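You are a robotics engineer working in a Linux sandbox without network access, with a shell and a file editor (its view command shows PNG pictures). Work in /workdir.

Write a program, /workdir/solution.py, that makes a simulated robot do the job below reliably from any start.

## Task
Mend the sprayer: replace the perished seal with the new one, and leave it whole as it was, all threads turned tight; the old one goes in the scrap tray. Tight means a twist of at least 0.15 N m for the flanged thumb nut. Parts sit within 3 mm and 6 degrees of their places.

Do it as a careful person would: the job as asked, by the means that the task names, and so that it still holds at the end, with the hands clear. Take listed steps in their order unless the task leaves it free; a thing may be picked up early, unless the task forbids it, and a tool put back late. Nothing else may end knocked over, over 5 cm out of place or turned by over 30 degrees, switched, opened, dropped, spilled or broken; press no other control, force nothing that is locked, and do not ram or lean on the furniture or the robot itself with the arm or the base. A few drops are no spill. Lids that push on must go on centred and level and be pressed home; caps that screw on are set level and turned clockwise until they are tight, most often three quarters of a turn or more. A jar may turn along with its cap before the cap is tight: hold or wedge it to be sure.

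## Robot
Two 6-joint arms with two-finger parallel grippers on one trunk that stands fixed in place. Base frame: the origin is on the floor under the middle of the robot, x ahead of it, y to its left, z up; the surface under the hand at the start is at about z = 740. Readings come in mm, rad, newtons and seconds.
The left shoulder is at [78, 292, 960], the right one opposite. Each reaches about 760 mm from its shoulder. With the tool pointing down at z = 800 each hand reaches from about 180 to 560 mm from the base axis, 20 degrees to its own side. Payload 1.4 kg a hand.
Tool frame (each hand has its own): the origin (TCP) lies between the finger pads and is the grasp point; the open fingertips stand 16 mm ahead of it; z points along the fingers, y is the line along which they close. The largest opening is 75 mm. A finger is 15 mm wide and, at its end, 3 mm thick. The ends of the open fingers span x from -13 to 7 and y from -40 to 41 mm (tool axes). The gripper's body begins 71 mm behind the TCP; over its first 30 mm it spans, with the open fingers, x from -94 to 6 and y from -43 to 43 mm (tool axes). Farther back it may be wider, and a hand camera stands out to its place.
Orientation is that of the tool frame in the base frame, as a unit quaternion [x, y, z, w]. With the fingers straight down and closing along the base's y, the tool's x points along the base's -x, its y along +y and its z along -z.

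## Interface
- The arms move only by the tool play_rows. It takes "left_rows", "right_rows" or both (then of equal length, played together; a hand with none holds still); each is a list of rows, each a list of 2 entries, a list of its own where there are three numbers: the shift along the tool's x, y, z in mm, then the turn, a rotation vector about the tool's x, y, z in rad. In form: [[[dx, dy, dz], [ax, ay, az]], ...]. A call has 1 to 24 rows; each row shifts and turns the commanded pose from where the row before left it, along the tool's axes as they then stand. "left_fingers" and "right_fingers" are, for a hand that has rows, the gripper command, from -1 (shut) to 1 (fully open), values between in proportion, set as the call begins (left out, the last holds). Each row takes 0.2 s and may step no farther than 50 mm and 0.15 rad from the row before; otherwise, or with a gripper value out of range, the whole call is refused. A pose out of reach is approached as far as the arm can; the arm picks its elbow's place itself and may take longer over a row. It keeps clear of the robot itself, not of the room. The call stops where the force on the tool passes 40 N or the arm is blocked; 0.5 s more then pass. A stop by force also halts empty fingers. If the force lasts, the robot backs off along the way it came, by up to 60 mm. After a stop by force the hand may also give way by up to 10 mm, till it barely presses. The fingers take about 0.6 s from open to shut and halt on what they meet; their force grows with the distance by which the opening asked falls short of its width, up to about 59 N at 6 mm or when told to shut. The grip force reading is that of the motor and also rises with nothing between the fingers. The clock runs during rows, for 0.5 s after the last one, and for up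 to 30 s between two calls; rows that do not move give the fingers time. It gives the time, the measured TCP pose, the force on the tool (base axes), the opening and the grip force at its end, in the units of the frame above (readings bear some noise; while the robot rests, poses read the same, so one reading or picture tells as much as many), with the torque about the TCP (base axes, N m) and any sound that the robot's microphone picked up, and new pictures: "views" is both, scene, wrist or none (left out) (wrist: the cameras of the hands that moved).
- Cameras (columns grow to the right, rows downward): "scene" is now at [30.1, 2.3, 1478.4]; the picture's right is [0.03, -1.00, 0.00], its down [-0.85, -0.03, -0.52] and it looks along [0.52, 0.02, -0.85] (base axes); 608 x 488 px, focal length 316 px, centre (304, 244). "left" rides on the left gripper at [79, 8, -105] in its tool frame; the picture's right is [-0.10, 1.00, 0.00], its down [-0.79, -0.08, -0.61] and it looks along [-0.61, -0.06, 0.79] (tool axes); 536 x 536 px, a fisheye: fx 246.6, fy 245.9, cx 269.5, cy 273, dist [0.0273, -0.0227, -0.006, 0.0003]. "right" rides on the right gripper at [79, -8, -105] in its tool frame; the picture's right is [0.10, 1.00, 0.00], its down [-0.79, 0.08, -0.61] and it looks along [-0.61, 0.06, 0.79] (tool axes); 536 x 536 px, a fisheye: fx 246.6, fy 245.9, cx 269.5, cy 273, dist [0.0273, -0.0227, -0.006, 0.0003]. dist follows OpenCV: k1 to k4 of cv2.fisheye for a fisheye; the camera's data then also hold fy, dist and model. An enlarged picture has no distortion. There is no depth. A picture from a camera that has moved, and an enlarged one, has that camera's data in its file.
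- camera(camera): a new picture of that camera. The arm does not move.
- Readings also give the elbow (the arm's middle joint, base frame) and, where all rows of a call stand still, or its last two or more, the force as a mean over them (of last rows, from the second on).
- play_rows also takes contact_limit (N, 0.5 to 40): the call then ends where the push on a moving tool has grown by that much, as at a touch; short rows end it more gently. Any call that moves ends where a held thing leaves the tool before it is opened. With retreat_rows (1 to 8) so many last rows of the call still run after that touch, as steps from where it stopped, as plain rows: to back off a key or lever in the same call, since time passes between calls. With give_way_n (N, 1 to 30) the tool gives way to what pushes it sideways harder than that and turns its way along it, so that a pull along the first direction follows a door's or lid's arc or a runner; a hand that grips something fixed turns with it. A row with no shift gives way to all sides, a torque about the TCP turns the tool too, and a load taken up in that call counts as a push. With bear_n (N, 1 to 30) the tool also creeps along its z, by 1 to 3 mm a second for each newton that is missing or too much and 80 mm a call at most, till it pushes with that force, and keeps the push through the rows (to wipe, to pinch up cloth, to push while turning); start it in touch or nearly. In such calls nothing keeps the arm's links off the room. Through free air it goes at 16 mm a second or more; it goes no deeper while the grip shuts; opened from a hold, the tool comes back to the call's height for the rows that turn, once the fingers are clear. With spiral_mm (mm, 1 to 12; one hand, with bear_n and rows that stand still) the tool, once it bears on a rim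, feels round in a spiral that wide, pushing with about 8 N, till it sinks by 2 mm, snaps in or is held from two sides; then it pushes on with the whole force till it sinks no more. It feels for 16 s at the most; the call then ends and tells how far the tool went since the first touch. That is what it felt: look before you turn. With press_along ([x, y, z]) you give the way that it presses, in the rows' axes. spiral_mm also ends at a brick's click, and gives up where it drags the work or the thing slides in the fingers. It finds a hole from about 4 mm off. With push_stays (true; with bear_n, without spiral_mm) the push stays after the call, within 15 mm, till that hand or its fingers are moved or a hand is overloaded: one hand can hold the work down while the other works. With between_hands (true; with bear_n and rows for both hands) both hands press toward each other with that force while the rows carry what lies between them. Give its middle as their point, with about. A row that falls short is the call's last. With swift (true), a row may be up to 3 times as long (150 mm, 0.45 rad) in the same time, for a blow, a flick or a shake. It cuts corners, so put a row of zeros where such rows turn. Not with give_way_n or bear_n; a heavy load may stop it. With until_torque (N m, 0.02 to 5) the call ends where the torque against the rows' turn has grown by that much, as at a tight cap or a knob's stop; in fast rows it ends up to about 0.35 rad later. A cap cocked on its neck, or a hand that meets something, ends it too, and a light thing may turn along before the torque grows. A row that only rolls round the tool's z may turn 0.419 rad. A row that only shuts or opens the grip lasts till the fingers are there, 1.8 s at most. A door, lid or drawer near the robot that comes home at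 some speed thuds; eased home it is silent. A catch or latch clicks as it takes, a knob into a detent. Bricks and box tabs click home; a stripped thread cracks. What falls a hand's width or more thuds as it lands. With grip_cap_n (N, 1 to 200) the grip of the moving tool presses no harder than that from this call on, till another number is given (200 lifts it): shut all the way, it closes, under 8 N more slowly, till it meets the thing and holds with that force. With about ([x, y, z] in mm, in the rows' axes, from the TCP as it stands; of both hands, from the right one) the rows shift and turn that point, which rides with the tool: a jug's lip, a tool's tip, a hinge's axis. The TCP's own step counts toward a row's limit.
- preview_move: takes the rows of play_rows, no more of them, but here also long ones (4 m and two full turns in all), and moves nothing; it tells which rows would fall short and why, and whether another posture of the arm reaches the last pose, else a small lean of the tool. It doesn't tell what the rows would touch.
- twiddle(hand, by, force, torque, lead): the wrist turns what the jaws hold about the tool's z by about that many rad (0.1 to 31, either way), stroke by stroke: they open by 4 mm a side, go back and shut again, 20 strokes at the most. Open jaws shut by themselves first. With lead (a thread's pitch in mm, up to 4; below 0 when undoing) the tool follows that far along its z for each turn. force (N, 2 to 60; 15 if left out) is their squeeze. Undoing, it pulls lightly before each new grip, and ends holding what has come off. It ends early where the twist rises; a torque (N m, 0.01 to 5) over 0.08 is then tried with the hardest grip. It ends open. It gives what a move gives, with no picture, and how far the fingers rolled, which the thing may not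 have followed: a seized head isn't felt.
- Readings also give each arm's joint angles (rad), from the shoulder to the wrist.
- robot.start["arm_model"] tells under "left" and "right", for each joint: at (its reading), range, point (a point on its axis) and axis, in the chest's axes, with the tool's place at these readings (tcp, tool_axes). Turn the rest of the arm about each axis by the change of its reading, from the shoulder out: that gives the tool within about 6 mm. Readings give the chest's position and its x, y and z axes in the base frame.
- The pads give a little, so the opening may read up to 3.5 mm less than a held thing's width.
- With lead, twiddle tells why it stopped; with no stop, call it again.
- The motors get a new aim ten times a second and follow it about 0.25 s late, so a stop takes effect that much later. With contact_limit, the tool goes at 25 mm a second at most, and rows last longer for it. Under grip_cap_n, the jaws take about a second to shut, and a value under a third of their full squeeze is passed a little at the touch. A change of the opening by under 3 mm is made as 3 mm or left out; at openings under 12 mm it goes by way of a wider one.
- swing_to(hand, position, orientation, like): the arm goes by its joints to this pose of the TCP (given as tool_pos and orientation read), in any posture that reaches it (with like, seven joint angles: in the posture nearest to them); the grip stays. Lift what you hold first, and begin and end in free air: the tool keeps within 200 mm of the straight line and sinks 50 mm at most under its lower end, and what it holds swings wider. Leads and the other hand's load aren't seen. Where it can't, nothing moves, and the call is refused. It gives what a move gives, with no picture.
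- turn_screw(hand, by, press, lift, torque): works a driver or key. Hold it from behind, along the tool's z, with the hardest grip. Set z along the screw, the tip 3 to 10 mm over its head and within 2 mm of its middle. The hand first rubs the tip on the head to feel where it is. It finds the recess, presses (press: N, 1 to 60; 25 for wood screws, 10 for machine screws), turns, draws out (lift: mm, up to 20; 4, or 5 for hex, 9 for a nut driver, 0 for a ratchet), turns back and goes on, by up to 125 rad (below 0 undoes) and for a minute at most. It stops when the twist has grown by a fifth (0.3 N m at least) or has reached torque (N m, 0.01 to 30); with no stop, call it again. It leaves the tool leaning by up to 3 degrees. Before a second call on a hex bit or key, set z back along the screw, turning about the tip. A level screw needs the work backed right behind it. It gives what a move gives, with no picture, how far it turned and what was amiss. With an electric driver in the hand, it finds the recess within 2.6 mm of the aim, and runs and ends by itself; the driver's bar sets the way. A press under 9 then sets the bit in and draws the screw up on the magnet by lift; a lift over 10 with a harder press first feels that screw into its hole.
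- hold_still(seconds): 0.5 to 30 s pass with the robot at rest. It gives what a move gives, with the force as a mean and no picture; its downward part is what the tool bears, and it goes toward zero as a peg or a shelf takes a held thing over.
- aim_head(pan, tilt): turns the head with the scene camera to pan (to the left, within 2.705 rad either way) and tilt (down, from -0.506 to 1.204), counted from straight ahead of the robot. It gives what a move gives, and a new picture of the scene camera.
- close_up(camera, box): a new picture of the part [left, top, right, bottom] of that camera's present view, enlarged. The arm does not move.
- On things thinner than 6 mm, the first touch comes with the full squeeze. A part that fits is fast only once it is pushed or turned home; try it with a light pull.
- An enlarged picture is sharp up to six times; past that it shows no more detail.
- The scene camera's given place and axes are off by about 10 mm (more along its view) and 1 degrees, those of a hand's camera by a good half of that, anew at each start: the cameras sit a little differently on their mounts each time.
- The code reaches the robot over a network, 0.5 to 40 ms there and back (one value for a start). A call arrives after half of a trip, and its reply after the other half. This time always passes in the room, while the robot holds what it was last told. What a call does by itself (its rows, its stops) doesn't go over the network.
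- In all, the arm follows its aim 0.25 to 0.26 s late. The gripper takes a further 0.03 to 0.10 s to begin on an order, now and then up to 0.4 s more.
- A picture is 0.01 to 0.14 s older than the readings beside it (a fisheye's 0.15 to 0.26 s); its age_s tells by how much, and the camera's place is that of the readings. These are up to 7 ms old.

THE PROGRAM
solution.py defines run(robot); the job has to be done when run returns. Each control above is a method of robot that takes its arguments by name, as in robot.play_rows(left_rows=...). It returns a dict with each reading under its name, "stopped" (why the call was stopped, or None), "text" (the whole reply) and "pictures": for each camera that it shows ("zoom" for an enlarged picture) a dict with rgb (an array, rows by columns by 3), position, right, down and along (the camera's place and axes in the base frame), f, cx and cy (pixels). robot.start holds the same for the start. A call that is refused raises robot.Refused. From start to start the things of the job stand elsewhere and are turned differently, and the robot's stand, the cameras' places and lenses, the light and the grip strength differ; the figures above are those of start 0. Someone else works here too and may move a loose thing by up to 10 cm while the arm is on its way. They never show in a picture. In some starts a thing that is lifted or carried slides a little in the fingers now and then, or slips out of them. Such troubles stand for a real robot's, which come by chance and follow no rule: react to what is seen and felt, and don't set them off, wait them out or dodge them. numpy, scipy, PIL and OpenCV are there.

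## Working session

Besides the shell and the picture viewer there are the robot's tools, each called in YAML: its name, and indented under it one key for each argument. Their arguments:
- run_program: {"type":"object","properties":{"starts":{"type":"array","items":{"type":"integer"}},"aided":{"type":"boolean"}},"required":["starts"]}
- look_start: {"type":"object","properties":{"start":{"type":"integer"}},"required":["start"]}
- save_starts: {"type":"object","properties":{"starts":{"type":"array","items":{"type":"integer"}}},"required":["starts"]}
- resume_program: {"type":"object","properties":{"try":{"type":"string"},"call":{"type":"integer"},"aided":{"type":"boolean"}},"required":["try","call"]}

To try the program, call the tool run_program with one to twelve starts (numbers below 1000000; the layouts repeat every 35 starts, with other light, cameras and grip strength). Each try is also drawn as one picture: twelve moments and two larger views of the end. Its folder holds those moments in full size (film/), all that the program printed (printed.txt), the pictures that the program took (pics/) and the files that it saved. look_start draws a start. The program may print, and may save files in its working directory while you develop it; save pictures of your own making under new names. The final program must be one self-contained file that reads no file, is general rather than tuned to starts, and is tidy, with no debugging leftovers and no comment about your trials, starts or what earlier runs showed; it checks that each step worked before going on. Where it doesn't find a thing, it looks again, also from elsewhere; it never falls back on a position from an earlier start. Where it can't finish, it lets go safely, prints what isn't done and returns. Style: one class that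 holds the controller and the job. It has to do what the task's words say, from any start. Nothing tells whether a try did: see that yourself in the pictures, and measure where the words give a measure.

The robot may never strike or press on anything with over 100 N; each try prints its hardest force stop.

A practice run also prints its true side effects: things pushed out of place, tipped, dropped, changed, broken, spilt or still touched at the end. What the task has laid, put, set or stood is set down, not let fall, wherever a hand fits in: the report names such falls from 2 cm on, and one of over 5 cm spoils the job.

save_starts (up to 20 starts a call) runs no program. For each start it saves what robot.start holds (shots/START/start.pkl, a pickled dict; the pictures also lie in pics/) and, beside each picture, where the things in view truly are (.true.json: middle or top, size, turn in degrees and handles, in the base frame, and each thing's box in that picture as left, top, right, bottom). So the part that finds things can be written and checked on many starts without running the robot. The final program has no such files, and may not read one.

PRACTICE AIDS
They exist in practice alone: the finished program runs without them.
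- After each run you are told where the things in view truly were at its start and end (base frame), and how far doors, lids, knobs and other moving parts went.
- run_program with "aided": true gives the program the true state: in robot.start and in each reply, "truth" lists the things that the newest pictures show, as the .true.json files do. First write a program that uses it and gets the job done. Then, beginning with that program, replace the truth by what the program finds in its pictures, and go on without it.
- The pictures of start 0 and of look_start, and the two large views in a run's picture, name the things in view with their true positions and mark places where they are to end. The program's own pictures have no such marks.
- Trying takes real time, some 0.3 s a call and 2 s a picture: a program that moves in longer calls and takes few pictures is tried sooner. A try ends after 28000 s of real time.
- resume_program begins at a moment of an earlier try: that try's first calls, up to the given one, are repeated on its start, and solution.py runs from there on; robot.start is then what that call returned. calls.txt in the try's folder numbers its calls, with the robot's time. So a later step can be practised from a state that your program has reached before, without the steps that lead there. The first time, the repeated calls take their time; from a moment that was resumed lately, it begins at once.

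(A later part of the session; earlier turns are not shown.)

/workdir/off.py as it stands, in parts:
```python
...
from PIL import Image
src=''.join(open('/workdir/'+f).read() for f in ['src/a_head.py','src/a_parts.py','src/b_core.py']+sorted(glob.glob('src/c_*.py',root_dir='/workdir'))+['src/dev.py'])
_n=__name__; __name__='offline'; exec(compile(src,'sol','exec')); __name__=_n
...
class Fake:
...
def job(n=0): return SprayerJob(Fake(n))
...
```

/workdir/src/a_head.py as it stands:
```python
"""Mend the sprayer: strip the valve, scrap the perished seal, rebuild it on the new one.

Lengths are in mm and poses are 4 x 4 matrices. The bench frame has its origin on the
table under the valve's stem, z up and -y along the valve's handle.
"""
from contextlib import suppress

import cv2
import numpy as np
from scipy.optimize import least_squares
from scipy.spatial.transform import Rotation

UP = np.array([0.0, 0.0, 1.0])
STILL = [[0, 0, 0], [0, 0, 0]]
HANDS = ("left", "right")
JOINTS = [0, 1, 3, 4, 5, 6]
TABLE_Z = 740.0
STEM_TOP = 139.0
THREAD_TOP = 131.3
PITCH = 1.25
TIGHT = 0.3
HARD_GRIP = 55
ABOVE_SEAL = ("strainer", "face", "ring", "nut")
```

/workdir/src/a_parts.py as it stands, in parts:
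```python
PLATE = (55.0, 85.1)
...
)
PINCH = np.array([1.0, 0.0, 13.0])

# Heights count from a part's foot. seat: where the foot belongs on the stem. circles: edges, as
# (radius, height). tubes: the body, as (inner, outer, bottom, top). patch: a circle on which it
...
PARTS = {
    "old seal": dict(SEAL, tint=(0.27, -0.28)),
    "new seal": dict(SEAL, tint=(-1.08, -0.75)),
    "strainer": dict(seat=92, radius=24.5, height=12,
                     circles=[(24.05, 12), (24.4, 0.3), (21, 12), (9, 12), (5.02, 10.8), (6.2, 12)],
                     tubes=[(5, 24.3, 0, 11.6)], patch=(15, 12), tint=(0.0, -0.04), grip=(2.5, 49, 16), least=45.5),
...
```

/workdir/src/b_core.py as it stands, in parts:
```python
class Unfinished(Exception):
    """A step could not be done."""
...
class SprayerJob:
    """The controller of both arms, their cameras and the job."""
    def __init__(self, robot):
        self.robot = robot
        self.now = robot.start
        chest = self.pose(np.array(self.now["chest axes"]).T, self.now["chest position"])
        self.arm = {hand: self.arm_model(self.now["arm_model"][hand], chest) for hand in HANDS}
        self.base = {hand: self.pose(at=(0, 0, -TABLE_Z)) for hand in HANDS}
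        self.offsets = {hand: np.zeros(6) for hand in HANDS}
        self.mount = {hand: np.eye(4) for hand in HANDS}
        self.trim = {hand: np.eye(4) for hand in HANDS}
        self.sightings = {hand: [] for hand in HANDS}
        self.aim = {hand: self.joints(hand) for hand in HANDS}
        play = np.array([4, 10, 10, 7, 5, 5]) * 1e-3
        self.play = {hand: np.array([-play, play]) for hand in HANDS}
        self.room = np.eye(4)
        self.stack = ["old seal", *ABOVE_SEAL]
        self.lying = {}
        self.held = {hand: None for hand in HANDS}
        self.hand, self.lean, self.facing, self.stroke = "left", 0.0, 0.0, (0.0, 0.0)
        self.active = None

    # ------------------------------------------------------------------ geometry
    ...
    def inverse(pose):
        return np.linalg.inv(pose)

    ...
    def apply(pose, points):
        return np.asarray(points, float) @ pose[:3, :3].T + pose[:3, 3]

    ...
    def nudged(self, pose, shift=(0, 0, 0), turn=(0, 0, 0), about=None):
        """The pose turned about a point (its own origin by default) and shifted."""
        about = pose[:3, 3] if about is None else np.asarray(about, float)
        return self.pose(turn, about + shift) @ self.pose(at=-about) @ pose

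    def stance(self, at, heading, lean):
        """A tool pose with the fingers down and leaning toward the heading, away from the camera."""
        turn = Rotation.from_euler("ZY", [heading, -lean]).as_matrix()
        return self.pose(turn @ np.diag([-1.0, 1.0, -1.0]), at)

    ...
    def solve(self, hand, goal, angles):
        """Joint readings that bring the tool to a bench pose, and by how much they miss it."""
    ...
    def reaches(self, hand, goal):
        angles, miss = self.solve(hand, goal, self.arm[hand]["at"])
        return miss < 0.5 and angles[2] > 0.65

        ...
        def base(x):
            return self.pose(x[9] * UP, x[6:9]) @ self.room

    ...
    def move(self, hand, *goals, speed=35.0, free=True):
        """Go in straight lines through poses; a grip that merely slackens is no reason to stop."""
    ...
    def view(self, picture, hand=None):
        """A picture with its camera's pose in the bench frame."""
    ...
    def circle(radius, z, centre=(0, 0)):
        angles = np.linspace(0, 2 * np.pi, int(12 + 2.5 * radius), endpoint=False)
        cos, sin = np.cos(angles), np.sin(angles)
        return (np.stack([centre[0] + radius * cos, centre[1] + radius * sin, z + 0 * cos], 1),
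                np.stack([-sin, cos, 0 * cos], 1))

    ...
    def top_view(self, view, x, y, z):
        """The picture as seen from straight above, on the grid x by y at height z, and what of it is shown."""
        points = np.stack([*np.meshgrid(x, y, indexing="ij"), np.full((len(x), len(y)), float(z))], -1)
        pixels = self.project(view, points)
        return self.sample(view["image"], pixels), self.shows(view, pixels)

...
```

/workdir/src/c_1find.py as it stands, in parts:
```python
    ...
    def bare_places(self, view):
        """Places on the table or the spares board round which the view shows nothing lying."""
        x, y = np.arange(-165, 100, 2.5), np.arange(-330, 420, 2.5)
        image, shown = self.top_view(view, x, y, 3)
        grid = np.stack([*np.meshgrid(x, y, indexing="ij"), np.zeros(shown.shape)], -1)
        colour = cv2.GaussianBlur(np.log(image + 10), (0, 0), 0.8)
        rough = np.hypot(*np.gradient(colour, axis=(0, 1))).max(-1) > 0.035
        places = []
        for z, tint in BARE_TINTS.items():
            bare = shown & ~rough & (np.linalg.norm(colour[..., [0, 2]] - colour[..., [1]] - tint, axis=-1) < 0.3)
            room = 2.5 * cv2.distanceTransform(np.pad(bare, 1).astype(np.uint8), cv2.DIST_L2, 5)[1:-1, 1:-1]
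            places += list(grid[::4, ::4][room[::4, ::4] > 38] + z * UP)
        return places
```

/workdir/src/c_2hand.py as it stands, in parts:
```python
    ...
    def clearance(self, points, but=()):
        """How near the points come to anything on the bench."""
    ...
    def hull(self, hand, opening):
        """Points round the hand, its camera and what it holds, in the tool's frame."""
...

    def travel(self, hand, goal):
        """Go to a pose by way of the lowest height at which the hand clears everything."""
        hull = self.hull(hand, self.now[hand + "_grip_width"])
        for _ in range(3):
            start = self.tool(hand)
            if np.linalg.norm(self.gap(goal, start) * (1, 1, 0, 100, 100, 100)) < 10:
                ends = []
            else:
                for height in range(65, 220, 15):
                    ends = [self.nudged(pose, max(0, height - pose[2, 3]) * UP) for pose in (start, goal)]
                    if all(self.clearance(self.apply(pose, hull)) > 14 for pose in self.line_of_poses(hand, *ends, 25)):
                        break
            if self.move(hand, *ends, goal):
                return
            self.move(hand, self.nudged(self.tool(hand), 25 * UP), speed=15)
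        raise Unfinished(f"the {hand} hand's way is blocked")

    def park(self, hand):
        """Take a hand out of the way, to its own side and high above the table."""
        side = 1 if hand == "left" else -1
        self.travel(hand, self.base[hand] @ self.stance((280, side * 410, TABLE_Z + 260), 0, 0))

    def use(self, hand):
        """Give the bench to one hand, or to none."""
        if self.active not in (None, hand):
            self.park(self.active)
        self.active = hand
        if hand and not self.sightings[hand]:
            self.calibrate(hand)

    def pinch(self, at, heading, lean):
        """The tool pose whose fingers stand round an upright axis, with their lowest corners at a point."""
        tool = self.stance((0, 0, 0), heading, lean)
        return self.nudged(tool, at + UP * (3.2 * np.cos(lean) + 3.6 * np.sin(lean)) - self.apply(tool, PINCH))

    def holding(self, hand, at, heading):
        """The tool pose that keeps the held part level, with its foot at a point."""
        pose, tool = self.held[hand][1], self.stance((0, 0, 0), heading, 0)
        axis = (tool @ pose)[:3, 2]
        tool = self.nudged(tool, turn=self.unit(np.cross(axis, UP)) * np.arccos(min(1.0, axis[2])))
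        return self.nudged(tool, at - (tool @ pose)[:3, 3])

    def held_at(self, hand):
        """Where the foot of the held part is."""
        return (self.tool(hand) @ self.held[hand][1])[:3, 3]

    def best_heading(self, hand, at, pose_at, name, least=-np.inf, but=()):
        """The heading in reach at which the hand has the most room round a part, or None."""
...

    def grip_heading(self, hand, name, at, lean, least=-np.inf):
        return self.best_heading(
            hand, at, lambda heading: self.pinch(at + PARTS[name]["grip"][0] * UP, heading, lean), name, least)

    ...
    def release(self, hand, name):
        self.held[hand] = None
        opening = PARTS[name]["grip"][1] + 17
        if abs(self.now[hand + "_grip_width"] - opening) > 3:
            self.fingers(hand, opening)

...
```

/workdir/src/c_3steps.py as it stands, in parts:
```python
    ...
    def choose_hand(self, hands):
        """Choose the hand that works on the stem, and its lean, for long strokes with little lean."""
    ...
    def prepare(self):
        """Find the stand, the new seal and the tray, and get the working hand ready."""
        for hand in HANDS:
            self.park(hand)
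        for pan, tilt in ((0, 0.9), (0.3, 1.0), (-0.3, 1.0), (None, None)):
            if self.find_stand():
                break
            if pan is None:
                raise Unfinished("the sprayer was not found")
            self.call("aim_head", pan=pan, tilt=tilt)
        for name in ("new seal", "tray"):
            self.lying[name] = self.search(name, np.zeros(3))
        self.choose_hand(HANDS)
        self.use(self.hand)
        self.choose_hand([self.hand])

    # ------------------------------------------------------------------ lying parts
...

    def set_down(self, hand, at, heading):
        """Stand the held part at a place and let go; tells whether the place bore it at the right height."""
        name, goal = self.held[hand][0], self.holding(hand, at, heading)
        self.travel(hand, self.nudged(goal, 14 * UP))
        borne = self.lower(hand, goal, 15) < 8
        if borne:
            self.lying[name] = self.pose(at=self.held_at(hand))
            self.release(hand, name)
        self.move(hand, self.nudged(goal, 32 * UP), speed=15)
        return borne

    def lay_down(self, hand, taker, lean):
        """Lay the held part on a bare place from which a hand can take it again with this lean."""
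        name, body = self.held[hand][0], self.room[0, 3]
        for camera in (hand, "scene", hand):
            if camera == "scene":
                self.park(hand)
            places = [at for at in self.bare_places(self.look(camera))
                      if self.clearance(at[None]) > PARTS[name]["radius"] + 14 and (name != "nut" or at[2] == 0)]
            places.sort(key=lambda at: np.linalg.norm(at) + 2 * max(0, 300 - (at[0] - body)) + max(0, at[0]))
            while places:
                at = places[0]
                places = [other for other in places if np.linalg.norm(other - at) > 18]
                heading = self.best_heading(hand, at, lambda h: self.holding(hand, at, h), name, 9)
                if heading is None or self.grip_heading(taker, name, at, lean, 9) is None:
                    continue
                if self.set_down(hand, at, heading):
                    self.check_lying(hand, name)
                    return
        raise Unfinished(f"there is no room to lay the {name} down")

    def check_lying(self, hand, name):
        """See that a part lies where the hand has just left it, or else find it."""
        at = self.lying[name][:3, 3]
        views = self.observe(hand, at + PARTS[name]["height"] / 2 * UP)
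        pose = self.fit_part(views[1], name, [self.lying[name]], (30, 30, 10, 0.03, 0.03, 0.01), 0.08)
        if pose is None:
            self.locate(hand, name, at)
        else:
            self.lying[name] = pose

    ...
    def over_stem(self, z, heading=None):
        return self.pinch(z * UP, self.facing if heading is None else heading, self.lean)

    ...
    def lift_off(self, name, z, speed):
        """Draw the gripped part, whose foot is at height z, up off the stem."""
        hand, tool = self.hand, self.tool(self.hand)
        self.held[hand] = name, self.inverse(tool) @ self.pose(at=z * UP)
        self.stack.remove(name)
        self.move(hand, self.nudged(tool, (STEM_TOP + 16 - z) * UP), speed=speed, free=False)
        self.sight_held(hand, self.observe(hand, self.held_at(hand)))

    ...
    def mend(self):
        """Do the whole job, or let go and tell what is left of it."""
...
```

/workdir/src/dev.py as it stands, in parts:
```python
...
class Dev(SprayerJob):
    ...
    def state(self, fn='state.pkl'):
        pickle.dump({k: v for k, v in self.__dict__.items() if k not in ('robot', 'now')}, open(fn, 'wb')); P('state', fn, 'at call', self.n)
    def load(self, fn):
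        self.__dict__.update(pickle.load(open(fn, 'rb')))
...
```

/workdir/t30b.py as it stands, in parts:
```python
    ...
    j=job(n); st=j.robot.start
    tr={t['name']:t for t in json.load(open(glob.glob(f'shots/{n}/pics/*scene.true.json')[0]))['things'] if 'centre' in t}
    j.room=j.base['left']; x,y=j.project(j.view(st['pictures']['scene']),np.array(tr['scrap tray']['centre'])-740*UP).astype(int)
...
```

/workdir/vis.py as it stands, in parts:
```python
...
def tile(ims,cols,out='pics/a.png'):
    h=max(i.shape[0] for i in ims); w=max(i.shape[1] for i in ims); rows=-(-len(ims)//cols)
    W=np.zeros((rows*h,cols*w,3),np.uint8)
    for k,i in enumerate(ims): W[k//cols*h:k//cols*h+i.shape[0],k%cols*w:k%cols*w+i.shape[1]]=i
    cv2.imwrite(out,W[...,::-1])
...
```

```bash
cd /workdir && cat > t37.py <<'EOF'
from off import *
# reach map of the left hand in the base frame: farthest radius from the shoulder by height and lean
j=job(6); h='left'; sh=j.apply(j.base[h],j.arm[h]['points'][0]); print(sh, j.arm[h]['range'])
for lean in (0,.18,.27,.45,.6,.8):
    row=[]
    for z in (15,50,90,130,170,200,240):
        ok=[r for r in range(100,700,5) if j.reaches(h,j.stance((sh[0]+r*np.cos(-.5),sh[1]+r*np.sin(-.5),z),-.5,lean))]
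        row.append((min(ok),max(ok)))
    print(lean,row)
EOF
python3 t37.py
```

```text
[ 59.8 300.  179.1] [[-2.58  3.02]
 [-1.54  2.06]
 [ 0.03  3.05]
 [-1.54  1.54]
 [ 0.03  3.11]
 [-2.06  2.06]]
0 [(100, 480), (100, 475), (100, 465), (100, 455), (100, 440), (100, 415), (100, 370)]
0.18 [(110, 520), (100, 515), (100, 510), (100, 500), (100, 485), (100, 470), (100, 450)]
0.27 [(130, 545), (105, 540), (100, 530), (100, 520), (100, 505), (100, 495), (100, 470)]
0.45 [(175, 585), (155, 585), (100, 575), (100, 565), (100, 555), (100, 540), (100, 520)]
0.6 [(215, 620), (200, 620), (100, 615), (100, 605), (100, 590), (100, 580), (100, 560)]
0.8 [(260, 665), (255, 665), (230, 660), (135, 655), (115, 640), (100, 630), (100, 615)]
```

```bash
cd /workdir && cat e9.py; for d in runs/01[0-4]_start14; do grep -l "robot's body" $d/dbg.txt $d/printed.txt 2>/dev/null; done; grep -h "body" runs/01[0-4]_start14/dbg.txt | cut -c1-220 | head -50
```

```text
def short(r): return [l for l in r['text'].split('\n') if not l.startswith(('left_','right_','chest','head','time'))], [k for k in r if not k.startswith(('left_','right_','chest','head','time'))]
def rows_to(j,h,goals):
    last=j.read_pose(h); rows=[]
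    for g in goals:
        g=j.inverse(j.base[h])@g; w=j.gap(g,last); rows.append([(last[:3,:3].T@w[:3]).tolist(),(last[:3,:3].T@w[3:]).tolist()]); last=g
    return rows
def run(robot):
    j=Dev(robot); h='left'
    j.move(h,j.stance((260,100,200),-0.8,.18))
    for xy in ((258,100),(245,20),(245,170),(245,-60),(295,60)):
        for a in (-130,-110,-90,-70,-45,0,30):
            g=j.pinch(np.array([*xy,2.5]),np.radians(a),.18)
            r=j.call('preview_move',left_rows=rows_to(j,h,[j.nudged(g,150*UP),j.nudged(g,60*UP),g])); P(xy,a,short(r)[0])
    P(r)
    g=j.pinch(np.array([258,100,25.]),np.radians(-130),.18)
    j.move(h,j.nudged(g,130*UP)); j.st(h); P(short(j.now))
    j.move(h,g); j.st(h); P(short(j.now)); P(j.now['stopped'])
    j.move(h,j.nudged(g,130*UP)); j.st(h); P(short(j.now))
runs/014_start14/dbg.txt
(258, 100) -130 ["left hand would fall short: row 3 (row 3: the arm would meet the robot's body; short by 36.0 mm and 0.0 rad; no clear posture reaches the last pose from here; it does with the tool turned by [0.175, 0.1
(258, 100) 0 ["left hand would fall short: row 3 (row 3: the arm would meet the robot's body; short by 14.0 mm and 0.0 rad; no clear posture reaches the last pose from here; it does with the tool turned by [-0.175, 0.192
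(258, 100) 30 ["left hand would fall short: row 3 (row 3: the arm would meet the robot's body; short by 12.0 mm and 0.0 rad; no clear posture reaches the last pose from here; it does with the tool turned by [-0.244, 0.07
(245, 20) -130 ["left hand would fall short: row 3 (row 3: the arm would meet the robot's body; short by 47.0 mm and 0.0 rad; no clear posture reaches the last pose from here; it does with the tool turned by [-0.017, 0.2
(245, 20) -110 ["left hand would fall short: row 3 (row 3: the arm would meet the robot's body; short by 40.0 mm and 0.0 rad; no clear posture reaches the last pose from here; it does with the tool turned by [0.087, 0.24
(245, 20) -45 ["left hand would fall short: row 3 (row 3: the arm would meet the robot's body; short by 9.0 mm and 0.0 rad; no clear posture reaches the last pose from here; it does with the tool turned by [-0.175, 0.192
(245, 20) 0 ["left hand would fall short: row 3 (row 3: the arm would meet the robot's body; short by 14.0 mm and 0.0 rad; no clear posture reaches the last pose from here; it does with the tool turned by [-0.175, 0.192,
(245, 20) 30 ["left hand would fall short: row 3 (row 3: the arm would meet the robot's body; short by 14.0 mm and 0.0 rad; no clear posture reaches the last pose from here; it does with the tool turned by [-0.244, 0.07,
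(245, 170) -130 ["left hand would fall short: row 3 (row 3: the arm would meet the robot's body; short by 46.0 mm and 0.0 rad; no clear posture reaches the last pose from here; it does with the tool turned by [-0.017, 0.
(245, 170) -110 ["left hand would fall short: row 3 (row 3: the arm would meet the robot's body; short by 37.0 mm and 0.0 rad; no clear posture reaches the last pose from here; it does with the tool turned by [0.087, 0.2
(245, 170) -45 ["left hand would fall short: row 3 (row 3: the arm would meet the robot's body; short by 6.0 mm and 0.0 rad; no clear posture reaches the last pose from here; it does with the tool turned by [-0.175, 0.19
(245, 170) 0 ["left hand would fall short: row 3 (row 3: the arm would meet the robot's body; short by 14.0 mm and 0.0 rad; no clear posture reaches the last pose from here; it does with the tool turned by [-0.175, 0.192
(245, 170) 30 ["left hand would fall short: row 3 (row 3: the arm would meet the robot's body; short by 14.0 mm and 0.0 rad; no clear posture reaches the last pose from here; it does with the tool turned by [-0.244, 0.07
(245, -60) -130 ["left hand would fall short: row 3 (row 3: the arm would meet the robot's body; short by 47.0 mm and 0.0 rad; no clear posture reaches the last pose from here; it does with the tool turned by [0.332, 0.3
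(245, -60) -110 ["left hand would fall short: row 3 (row 3: the arm would meet the robot's body; short by 41.0 mm and 0.0 rad; no clear posture reaches the last pose from here; it does with the tool turned by [0.087, 0.2
(245, -60) -45 ["left hand would fall short: row 3 (row 3: the arm would meet the robot's body; short by 9.0 mm and 0.0 rad; no clear posture reaches the last pose from here; it does with the tool turned by [-0.175, 0.19
(245, -60) 0 ["left hand would fall short: row 3 (row 3: the arm would meet the robot's body; short by 14.0 mm and 0.0 rad; no clear posture reaches the last pose from here; it does with the tool turned by [-0.175, 0.192
(245, -60) 30 ["left hand would fall short: row 3 (row 3: the arm would meet the robot's body; short by 14.0 mm and 0.0 rad; no clear posture reaches the last pose from here; it does with the tool turned by [-0.244, 0.07
(["left hand out of reach, approached as far as the arm can: row 7 (row 7: the arm would meet the robot's body; short by 9.0 mm and 0.0 rad)", "left joints allow a turn about the tool's z of: [0.0, -3.665]"], ['stopped',
```

View /workdir/runs/023_start5/pics/299_scene.png

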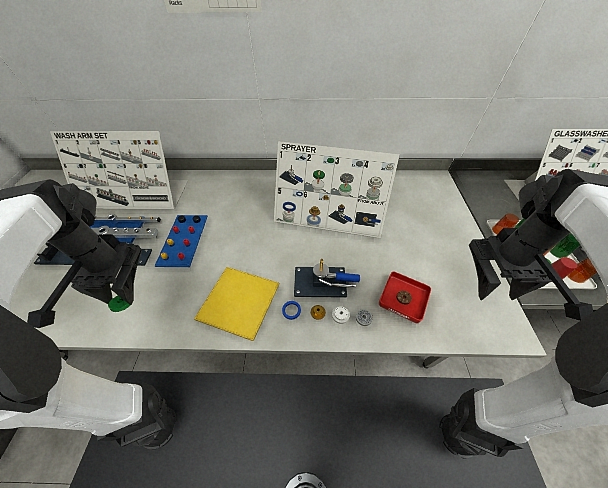

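```bash
cd /workdir && cat > t38.py <<'EOF'
from off import *
j=Dev.__new__(Dev); j.load('runs/023_start5/state.pkl')
m=json.load(open('runs/023_start5/pics/299_scene.json')); m['rgb']=np.array(Image.open('runs/023_start5/pics/299_scene.png').convert('RGB'))
print({k:v for k,v in m.items() if k!='rgb'})
v=j.view(m); x,y=np.arange(-320,260,1.),np.arange(-450,560,1.)
im=np.clip(j.top_view(v,x,y,0)[0],0,255).astype(np.uint8)
for p in j.bare_places(v): cv2.circle(im,(int(p[1]+450),int(p[0]+320)),2,(255,0,255) if p[2] else (0,160,0),-1)
for k in range(-300,260,50): cv2.putText(im,str(k+465),(0,k+324),0,.4,(255,0,0),1)
tile([np.ascontiguousarray(im)],1)
for n in (5,14,2):
    print([(t['name'],t.get('centre'),t['size'],t['yaw']) for t in json.load(open(glob.glob(f'shots/{n}/pics/*scene.true.json')[0]))['things'] if 'leaflet' in t['name'] or 'board' in t['name']])
EOF
python3 t38.py
```

```text
{'position': [38.9, 0.1, 1488.2], 'right': [0.001, -1.0, 0.0], 'down': [-0.7838, -0.0008, -0.6211], 'along': [0.6211, 0.0006, -0.7838], 'f': 255.0, 'cx': 304.0, 'cy': 244.0, 'age_s': 0.036}
[('yellow spares board', [395.0, 222.0, 744.0], [200.0, 200.0, 8.0], -108.0)]
[('yellow spares board', [364.0, 380.0, 744.0], [200.0, 200.0, 8.0], -93.0)]
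[('yellow spares board', [530.0, 290.0, 744.0], [200.0, 200.0, 8.0], -91.0)]
```

View /workdir/pics/a.png

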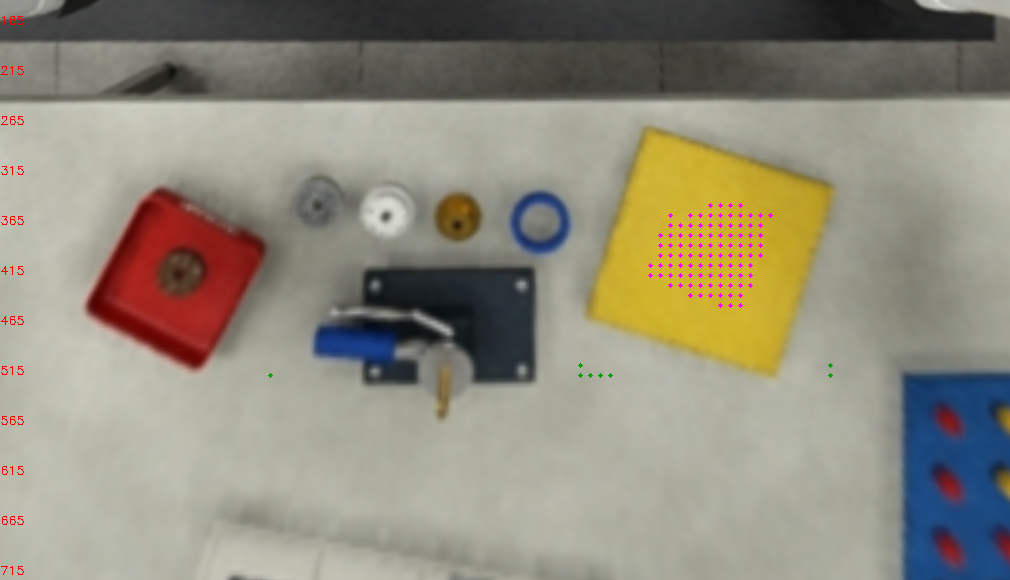

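```bash
cd /workdir && cat > ed.py <<'EOF'
def sub(fn,a,b):
    fn='/workdir/src/'+fn; s=open(fn).read(); assert s.count(a)==1,(fn,a,s.count(a)); open(fn,'w').write(s.replace(a,b))
def between(fn,a,b,new):
    fn='/workdir/src/'+fn; s=open(fn).read(); i=s.index(a); k=s.index(b,i) if b else len(s); open(fn,'w').write(s[:i]+new+s[k:])
EOF
python3 - <<'EOF'
from ed import *
sub('c_1find.py','np.arange(-165, 100, 2.5)','np.arange(-230, 130, 2.5)')
sub('c_1find.py','''            room = 2.5 * cv2''','''            if z == 0:
                regions = cv2.connectedComponents(bare.astype(np.uint8), connectivity=4)[1]
                bare = np.isin(regions, regions[bare & (np.abs(grid[..., :2]) < np.add(PLATE, 30)).all(-1)])
            room = 2.5 * cv2''')
sub('c_2hand.py','''    def travel(self, hand, goal):''','''    def raised(self, hand, pose, height):
        """The pose raised to a height, leaning as much more as the arm needs to reach it."""
        pose, heading = self.nudged(pose, max(0, height - pose[2, 3]) * UP), self.heading(hand, pose[:3, 3])
        axis = np.array([np.sin(heading), -np.cos(heading), 0])
        leaning = (self.nudged(pose, turn=lean * axis) for lean in np.arange(0, 0.6, 0.06))
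        return next((other for other in leaning if self.reaches(hand, other)), pose)

    def travel(self, hand, goal):''')
sub('c_2hand.py','ends = [self.nudged(pose, max(0, height - pose[2, 3]) * UP) for pose in (start, goal)]','ends = [self.raised(hand, pose, height) for pose in (start, goal)]')
between('c_3steps.py','    def set_down(self','    def check_lying(self','''    def set_down(self, hand, at, heading):
        """Stand the held part at a place and let go; tells whether the place bore it at the right height."""
        name, goal = self.held[hand][0], self.holding(hand, at, heading)
        goal = self.nudged(goal, max(0, at[2] - self.apply(goal, FINGERTIP)[2]) * UP)
        self.travel(hand, self.nudged(goal, 14 * UP))
        borne = -11 < self.lower(hand, goal, 15) < 7
        if borne:
            self.lying[name] = self.pose(at=np.r_[self.held_at(hand)[:2], at[2]])
            self.release(hand, name)
        self.move(hand, self.nudged(goal, 32 * UP), speed=15)
        return borne

    def free_places(self, view, name, handing_over=False):
        """Places with room for a part, the handiest first; one is kept free for handing parts over."""
        def cost(at):
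            apart = np.inf if self.handover is None else np.linalg.norm(at - self.handover)
            if handing_over and apart < np.inf:
                return apart
            cramped = max(0, 300 - (at[0] - self.room[0, 3]))
            return np.linalg.norm(at) + 2 * cramped + max(0, at[0]) + 300 * (apart < 75)

        places = sorted((at for at in self.bare_places(view)
                         if self.clearance(at[None]) > PARTS[name]["radius"] + 14 and (name != "nut" or at[2] == 0)),
                        key=cost)
        while places:
            at = places[0]
            places = [other for other in places if np.linalg.norm(other - at) > 18]
            yield at

    def lay_down(self, hand, taker, lean):
        """Lay the held part on a bare place from which a hand can take it again with this lean."""
        name = self.held[hand][0]
        for camera in (hand, "scene", hand):
            if camera == "scene":
                self.park(hand)
            for at in self.free_places(self.look(camera), name, taker != hand):
                if not self.in_range(taker, at, lean):
                    continue
                heading = self.best_heading(hand, at, lambda h: self.holding(hand, at, h), name, 9)
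                if heading is None or self.grip_heading(taker, name, at, lean, 9) is None:
                    continue
                if self.set_down(hand, at, heading):
                    return self.check_lying(hand, name)
        raise Unfinished(f"there is no room to lay the {name} down")

''')
sub('c_2hand.py','''    def grip_heading(self''','''    def in_range(self, hand, at, lean):
        """Whether a hand that faces a place comes down to it with this lean."""
        return self.reaches(hand, self.pinch(at + 70 * UP, self.heading(hand, at), lean))

    def grip_heading(self''')
sub('c_3steps.py','''        self.use(self.hand)
        self.choose_hand([self.hand])
''','''        leans = {hand: self.lean if hand == self.hand else 0.25 for hand in HANDS}
        self.handover = next((at for at in self.free_places(self.look("scene"), "new seal")
                              if all(self.in_range(hand, at, lean - 0.08) for hand, lean in leans.items())
                              and all(self.grip_heading(hand, "new seal", at, lean, 12) is not None
                                      for hand, lean in leans.items())), None)
        self.use(self.hand)
        self.choose_hand([self.hand])
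''')
sub('b_core.py','        self.active = None\n','        self.active = self.handover = None\n')
sub('a_parts.py','PINCH = np.array([1.0, 0.0, 13.0])\n','PINCH = np.array([1.0, 0.0, 13.0])\nFINGERTIP = np.array([3.0, 0.0, 16.3])\n')
EOF
cat > plan.py <<'EOF'
from off import *
import io
class Plan(SprayerJob):
    def __init__(s,n,rng):
        super().__init__(Fake(n)); s.robot.Refused=KeyError
        s.tr={t['name']:t for t in json.load(open(glob.glob(f'shots/{n}/pics/*scene.true.json')[0]))['things'] if 'centre' in t}
        c=s.tr['spray valve stand']['centre']; s.S=np.array([c[0]+rng.normal(0,8),c[1]+21+rng.normal(0,8),740.]); s.S0=np.array([c[0],c[1]+21,740.])
        s.q={h:SprayerJob.joints(s,h) for h in HANDS}; s.now=dict(s.now); s.log=[]; s.prev=0; s.worst=(99,''); s.rng=rng; s.rows=0
    def joints(s,h): return s.q[h] if hasattr(s,'q') else SprayerJob.joints(s,h)
    def body(s,h,T):
        p=s.apply(T,s.hull(h,60)); return ((p[:,0]+s.S[0]<200)&(p[:,2]<135)).any()
    def clear_of_body(s,h,*g): s.prev+=1; return not any(s.body(h,T) for T in g)
    def follow(s,h,path,free=True,**o):
        for g in path:
            s.q[h],miss=s.solve(h,g,s.q[h]); s.rows+=1
            if miss>15: raise Unfinished(f'reach {h} {g[:3,3]} {[f.name for f in traceback.extract_stack()][-6:-1]}')
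            if miss>3: s.log.append(f'miss {miss:.0f} {g[:3,3]}')
            if s.body(h,g): s.log.append(f'body {g[:3,3]}')
            pts=s.apply(g,s.hull(h,s.now[h+'_grip_width']))
            if np.linalg.norm(g[:2,3])>25:
                near=[k for k,p in s.lying.items() if np.linalg.norm(p[:2,3]-g[:2,3])<25]
                c=s.clearance(pts,near)
                if c<s.worst[0]: s.worst=(round(c),str(g[:3,3].round()))
        s.aim[h]=s.q[h]; return True
    def fingers(s,h,o,force=None): s.now[h+'_grip_width']=o; return o
    def grip(s,h,name,hard=False): s.now[h+'_grip_width']=PARTS[name]['grip'][1]; return True
    def look(s,c): return {}
    def observe(s,*a): return [{},{}]
    def find_stand(s): s.room=s.pose(at=-s.S); s.base={h:s.room for h in HANDS}; return True
    def find_fingers(s,h): return True
    def sight_stand(s,h,v):
        if len(s.sightings[h])<3: s.sightings[h].append(0)
        return True
    def sight_held(s,h,v): return True
    def thing(s,nm,z):
        t=s.tr[nm]; return s.pose(np.radians(t['yaw'])*UP,np.r_[np.array(t['centre'][:2])-s.S0[:2],z])
    def search(s,name,near,wrong=()):
        if name=='tray': return s.thing('scrap tray',0)
        return s.pose(at=(s.thing('new seal',8) if 'new seal' in s.tr else s.thing('yellow spares board',8))[:3,3])
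    def spot(s,v,name,*a): return s.lying[name]
    def fit_part(s,v,name,g,*a,**k): return s.lying[name]
    def sight_on_stem(s,name):
        h=s.hand; p=PARTS[name]; s.use(h); s.release(h,name); s.travel(h,s.over_stem(p['seat']+p['height']+22)); return s.pose(at=p['seat']*UP)
    def bare_places(s,v):
        g=np.array([(x,y,0.) for x in np.arange(-190,92,10) for y in np.arange(-290,382,10) if x+s.S0[0]>(218 if s.S0[0]<400 else 245)+38])
        b=np.abs(s.apply(s.inverse(s.thing('yellow spares board',0)),g)[:,:2]).max(1); g[b<55,2]=8
        return [p for p in g[(b<55)|(b>145)] if s.clearance(p[None])>46]
    def lower(s,h,goal,beyond=9): s.move(h,goal); return 0.
    def set_down(s,h,at,hd):
        s.log.append(f'{s.held[h][0]}:{h[0]}{at.astype(int).tolist()}'); return super().set_down(h,at,hd)
    def unscrew(s,z):
        s.move(s.hand,s.over_stem(z+7)); s.grip(s.hand,'nut'); s.lift_off('nut',z,10)
    def screw_on(s): return True
    def let_go(s): s.log.append('FAIL')
if __name__=='__main__':
    for n in map(int,sys.argv[2:]):
        t=time.process_time(); j=Plan(n,np.random.default_rng(n+100*int(sys.argv[1]))); o=sys.stdout; sys.stdout=io.StringIO()
        try: j.mend()
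        finally: out=sys.stdout.getvalue(); sys.stdout=o
        print(n,j.S0[:2],j.hand[0],j.lean,'ho',j.handover,'prev',j.prev,'clear',j.worst,'%.0fs'%(time.process_time()-t),' '.join(j.log)[:400],out.strip()[:200] if 'Stopped' in out else '',flush=True)
EOF
(python3 plan.py 0 $(seq 0 2 34) > p0.txt 2>&1 &  python3 plan.py 0 $(seq 1 2 34) > p1.txt 2>&1; wait); cat p0.txt p1.txt | sort -n | cut -c1-420
```

```text
0 [465. 111.] l 0.18 ho [-110.    0.    0.] prev 38 clear (12, '[ -69. -139.   71.]') 4s nut:l[-110, -80, 0] ring:l[-160, 60, 0] face:l[-70, -140, 0] strainer:l[-100, 160, 8] old seal:l[-110, 0, 0] old seal:r[0, -321, 4] 
1 [365.  61.] l 0.18 ho [ -70. -190.    0.] prev 68 clear (11, '[-90. 291.  27.]') 5s miss 4 [265.86 -56.33 280.95] nut:l[40, 140, 0] ring:l[30, 240, 8] face:l[-10, 310, 8] strainer:l[-90, 290, 8] old seal:l[-70, -190, 0] old seal:r[10, -285, 4] 
2 [515.  61.] l 0.45 ho [-110.    0.    0.] prev 26 clear (10, '[ -75. -140.   30.]') 5s nut:l[-110, -80, 0] ring:l[-110, 80, 0] face:l[-70, -140, 0] strainer:l[-180, -30, 0] old seal:l[-110, 0, 0] old seal:r[18, -295, 4] 
3 [465. 111.] l 0.27 ho [-110.    0.    0.] prev 20 clear (12, '[ -72. -141.   30.]') 4s miss 4 [268.91 -50.48 279.03] nut:l[-110, -80, 0] ring:l[-120, 80, 0] face:l[-70, -140, 0] strainer:l[-30, 160, 8] old seal:l[-110, 0, 0] old seal:r[-15, -256, 4] 
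4 [365.  11.] l 0.18 ho [-90. 120.   0.] prev 54 clear (13, '[-90. 121.  19.]') 10s nut:l[-90, -120, 0] ring:l[0, 210, 8] face:l[-50, 270, 8] strainer:l[-90, 120, 0] FAIL Stopped: there is no room to lay the old seal down. Not done: take the old seal off, fit the new seal, fit the strainer, fit the face, fit the ring, fit the nut.
5 [465. -39.] r 0.27 ho [-110.    0.    0.] prev 19 clear (5, '[-110.  -82.   75.]') 4s nut:r[-110, -80, 0] ring:r[-110, 80, 0] face:r[-120, -150, 0] strainer:r[70, -130, 0] old seal:r[-53, -264, 4] new seal:l[-110, 0, 0] 
6 [465.  61.] l 0.27 ho [-110.    0.    0.] prev 38 clear (11, '[ -72. -141.   48.]') 4s nut:l[-110, -80, 0] ring:l[-110, 80, 0] face:l[-70, -140, 0] strainer:l[-180, -30, 0] old seal:l[-110, 0, 0] old seal:r[-13, -297, 4] 
7 [465. -39.] r 0.27 ho [-110.    0.    0.] prev 19 clear (6, '[-110.  -82.   96.]') 4s nut:r[-110, -80, 0] ring:r[-110, 80, 0] face:r[-70, -140, 0] strainer:r[0, -180, 0] old seal:r[9, -319, 4] new seal:l[-110, 0, 0] 
8 [415. -39.] l 0.27 ho [-90. 120.   0.] prev 54 clear (12, '[-20. 292.  27.]') 5s miss 7 [264.27  65.63 280.64] nut:l[-110, 0, 0] ring:l[-110, -120, 0] face:l[-40, 220, 8] strainer:l[-20, 290, 8] old seal:l[-90, 120, 0] old seal:r[-32, -316, 4] 
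9 [415. 111.] l 0.18 ho [-110. -120.    0.] prev 32 clear (13, '[-110.    1.   61.]') 4s nut:l[-110, 0, 0] ring:l[-120, 90, 0] face:l[70, 130, 0] strainer:l[20, 230, 8] old seal:l[-110, -120, 0] old seal:r[-23, -237, 4] 
10 [515. 111.] l 0.27 ho [-110.  -20.    0.] prev 20 clear (7, '[-112.  -20.   96.]') 4s nut:l[-110, 60, 0] ring:l[-120, -100, 0] face:l[-180, 10, 0] strainer:l[-150, 120, 0] old seal:l[-110, -20, 0] old seal:r[-60, -235, 4] 
11 [365.  61.] l 0.18 ho [ -90. -210.    0.] prev 99 clear (13, '[-90. 121.  17.]') 4s nut:l[-90, -120, 0] ring:l[-90, 120, 0] face:l[-20, 250, 8] strainer:l[50, 280, 8] old seal:l[-90, -210, 0] old seal:r[48, -281, 4] 
12 [415.  61.] l 0.18 ho [-110.    0.    0.] prev 20 clear (11, '[-110.    1.   21.]') 4s nut:l[-110, -80, 0] ring:l[-40, 170, 8] face:l[-110, -150, 0] strainer:l[-90, 230, 8] old seal:l[-110, 0, 0] old seal:r[-16, -242, 4] 
13 [515. 111.] l 0.45 ho [-110.  -40.    0.] prev 38 clear (10, '[ -74. -132.   16.]') 4s nut:l[-110, 40, 0] ring:l[-70, -130, 0] face:l[-100, 110, 0] strainer:l[-180, 0, 0] old seal:l[-110, -40, 0] old seal:r[49, -313, 4] 
14 [365. 111.] l 0.18 ho [-100. -120.    0.] prev 55 clear (13, '[-100. -122.   19.]') 4s nut:l[-90, 120, 0] ring:l[90, -120, 0] face:l[-50, 260, 8] strainer:l[20, 280, 8] old seal:l[-100, -120, 0] old seal:r[5, -230, 4] 
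15 [465. 111.] l 0.18 ho [-110.    0.    0.] prev 20 clear (11, '[ -69. -139.   79.]') 4s nut:l[-110, -80, 0] ring:l[-110, 80, 0] face:l[-70, -140, 0] strainer:l[-100, 160, 0] old seal:l[-110, 0, 0] old seal:r[-26, -259, 4] 
16 [365.  11.] l 0.18 ho None prev 48 clear (13, '[ -60. -149.   75.]') 7s nut:l[-60, -150, 0] ring:l[0, 160, 8] face:l[-80, 170, 8] strainer:l[0, 360, 0] FAIL Stopped: there is no room to lay the old seal down. Not done: take the old seal off, fit the new seal, fit the strainer, fit the face, fit the ring, fit the nut.
17 [415. 161.] l 0.18 ho [-110.  -20.    0.] prev 26 clear (12, '[-110.  -22.   19.]') 4s nut:l[-110, 60, 0] ring:l[-120, -100, 0] face:l[-60, -150, 0] strainer:l[-100, 130, 0] old seal:l[-110, -20, 0] old seal:r[12, -285, 4] 
18 [365.  61.] l 0.18 ho None prev 149 clear (14, '[ -60. -149.   24.]') 6s nut:l[-60, -150, 0] ring:l[90, 120, 0] face:l[0, 260, 8] strainer:l[-60, 310, 8] FAIL Stopped: there is no room to lay the old seal down. Not done: take the old seal off, fit the new seal, fit the strainer, fit the face, fit the ring, fit the nut.
19 [415.  11.] l 0.18 ho [-110.    0.    0.] prev 31 clear (8, '[ -70. -139.   75.]') 4s nut:l[-110, -80, 0] ring:l[-30, 170, 8] face:l[-110, 80, 0] strainer:l[-70, -140, 0] old seal:l[-110, 0, 0] old seal:r[-6, -297, 4] 
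20 [465.  61.] l 0.18 ho [-110.    0.    0.] prev 20 clear (10, '[ -69. -139.   79.]') 5s nut:l[-110, -80, 0] ring:l[-110, 80, 0] face:l[-70, -140, 0] strainer:l[-150, -140, 0] old seal:l[-110, 0, 0] old seal:r[-50, -308, 4] 
21 [515.  61.] l 0.45 ho [-110.    0.    0.] prev 26 clear (10, '[ -75. -140.   30.]') 4s miss 4 [266.51 -54.72 280.32] nut:l[-110, -80, 0] ring:l[-110, 80, 0] face:l[-70, -140, 0] strainer:l[-180, -30, 0] old seal:l[-110, 0, 0] old seal:r[-25, -279, 4] 
22 [415. 111.] l 0.18 ho [-110. -120.    0.] prev 46 clear (14, '[-27.  58. 172.]') 4s nut:l[-110, 0, 0] ring:l[0, 190, 8] face:l[-110, 70, 0] strainer:l[-80, 180, 8] old seal:l[-110, -120, 0] old seal:r[-6, -261, 4] 
23 [515. 111.] l 0.36 ho [-110.  -40.    0.] prev 20 clear (5, '[-113.   38.   96.]') 4s nut:l[-110, 40, 0] ring:l[-100, 110, 0] face:l[-70, -130, 0] strainer:l[-140, -110, 0] old seal:l[-110, -40, 0] old seal:r[42, -248, 4] 
24 [465. 111.] l 0.18 ho [-110.  -20.    0.] prev 20 clear (11, '[-111.   59.   96.]') 4s miss 6 [262.64 -63.35 280.36] nut:l[-110, 60, 0] ring:l[-120, -100, 0] face:l[-60, -150, 0] strainer:l[-120, 130, 0] old seal:l[-110, -20, 0] old seal:r[-12, -280, 4] 
25 [415. 161.] l 0.18 ho [-110.  -20.    0.] prev 29 clear (12, '[-110.  -22.   19.]') 4s nut:l[-110, 60, 0] ring:l[-120, -100, 0] face:l[-60, -150, 0] strainer:l[-110, 130, 0] old seal:l[-110, -20, 0] old seal:r[-33, -311, 4] 
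26 [415. 111.] l 0.18 ho [-130.    0.    0.] prev 50 clear (13, '[-71. 131.  17.]') 4s nut:l[-100, -100, 0] ring:l[-70, 130, 0] face:l[-130, 80, 0] strainer:l[10, 210, 8] old seal:l[-130, 0, 0] old seal:r[-3, -213, 4] 
27 [515.  61.] l 0.45 ho [-110.    0.    0.] prev 20 clear (13, '[-109.   -2.   19.]') 4s nut:l[-110, -80, 0] ring:l[-20, 160, 8] face:l[-160, 60, 0] strainer:l[-180, -30, 0] old seal:l[-110, 0, 0] old seal:r[-50, -230, 4] 
28 [415. 111.] l 0.18 ho [-110. -120.    0.] prev 44 clear (10, '[-101.  101.   17.]') 4s nut:l[-110, 0, 0] ring:l[-100, 100, 0] face:l[-50, -170, 0] strainer:l[-110, 180, 0] old seal:l[-110, -120, 0] old seal:r[40, -260, 4] 
29 [515.  61.] l 0.45 ho [-110.    0.    0.] prev 26 clear (12, '[-111.   -2.   19.]') 4s nut:l[-110, -80, 0] ring:l[-110, 80, 0] face:l[-90, -150, 0] strainer:l[-180, -30, 0] old seal:l[-110, 0, 0] old seal:r[19, -228, 4] 
30 [515.  61.] l 0.45 ho [-110.  -20.    0.] prev 26 clear (12, '[-110.  -22.   19.]') 4s nut:l[-110, 60, 0] ring:l[-100, -100, 0] face:l[-80, 130, 0] strainer:l[-180, 10, 0] old seal:l[-110, -20, 0] old seal:r[-8, -220, 4] 
31 [415.  11.] l 0.18 ho [-110.    0.    0.] prev 20 clear (12, '[-111.   -2.   19.]') 4s nut:l[-110, -80, 0] ring:l[0, 170, 8] face:l[-90, -150, 0] strainer:l[-20, 370, 0] old seal:l[-110, 0, 0] old seal:r[-39, -275, 4] 
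32 [465. 161.] l 0.18 ho [-110.  -60.    0.] prev 20 clear (10, '[-110.   21.   96.]') 5s nut:l[-110, 20, 0] ring:l[-120, 90, 0] face:l[-60, -150, 0] strainer:l[-140, -130, 0] old seal:l[-110, -60, 0] old seal:r[-29, -314, 4] 
33 [515.  61.] l 0.45 ho [-110.    0.    0.] prev 26 clear (10, '[ -75. -140.   30.]') 4s nut:l[-110, -80, 0] ring:l[-110, 80, 0] face:l[-70, -140, 0] strainer:l[-180, -30, 0] old seal:l[-110, 0, 0] old seal:r[23, -235, 4] 
34 [465. 161.] l 0.18 ho [-110.  -40.    0.] prev 20 clear (6, '[-111.   39.   96.]') 5s nut:l[-110, 40, 0] ring:l[-120, 110, 0] face:l[-90, -120, 0] strainer:l[-20, -180, 0] old seal:l[-110, -40, 0] old seal:r[23, -315, 4] 
```

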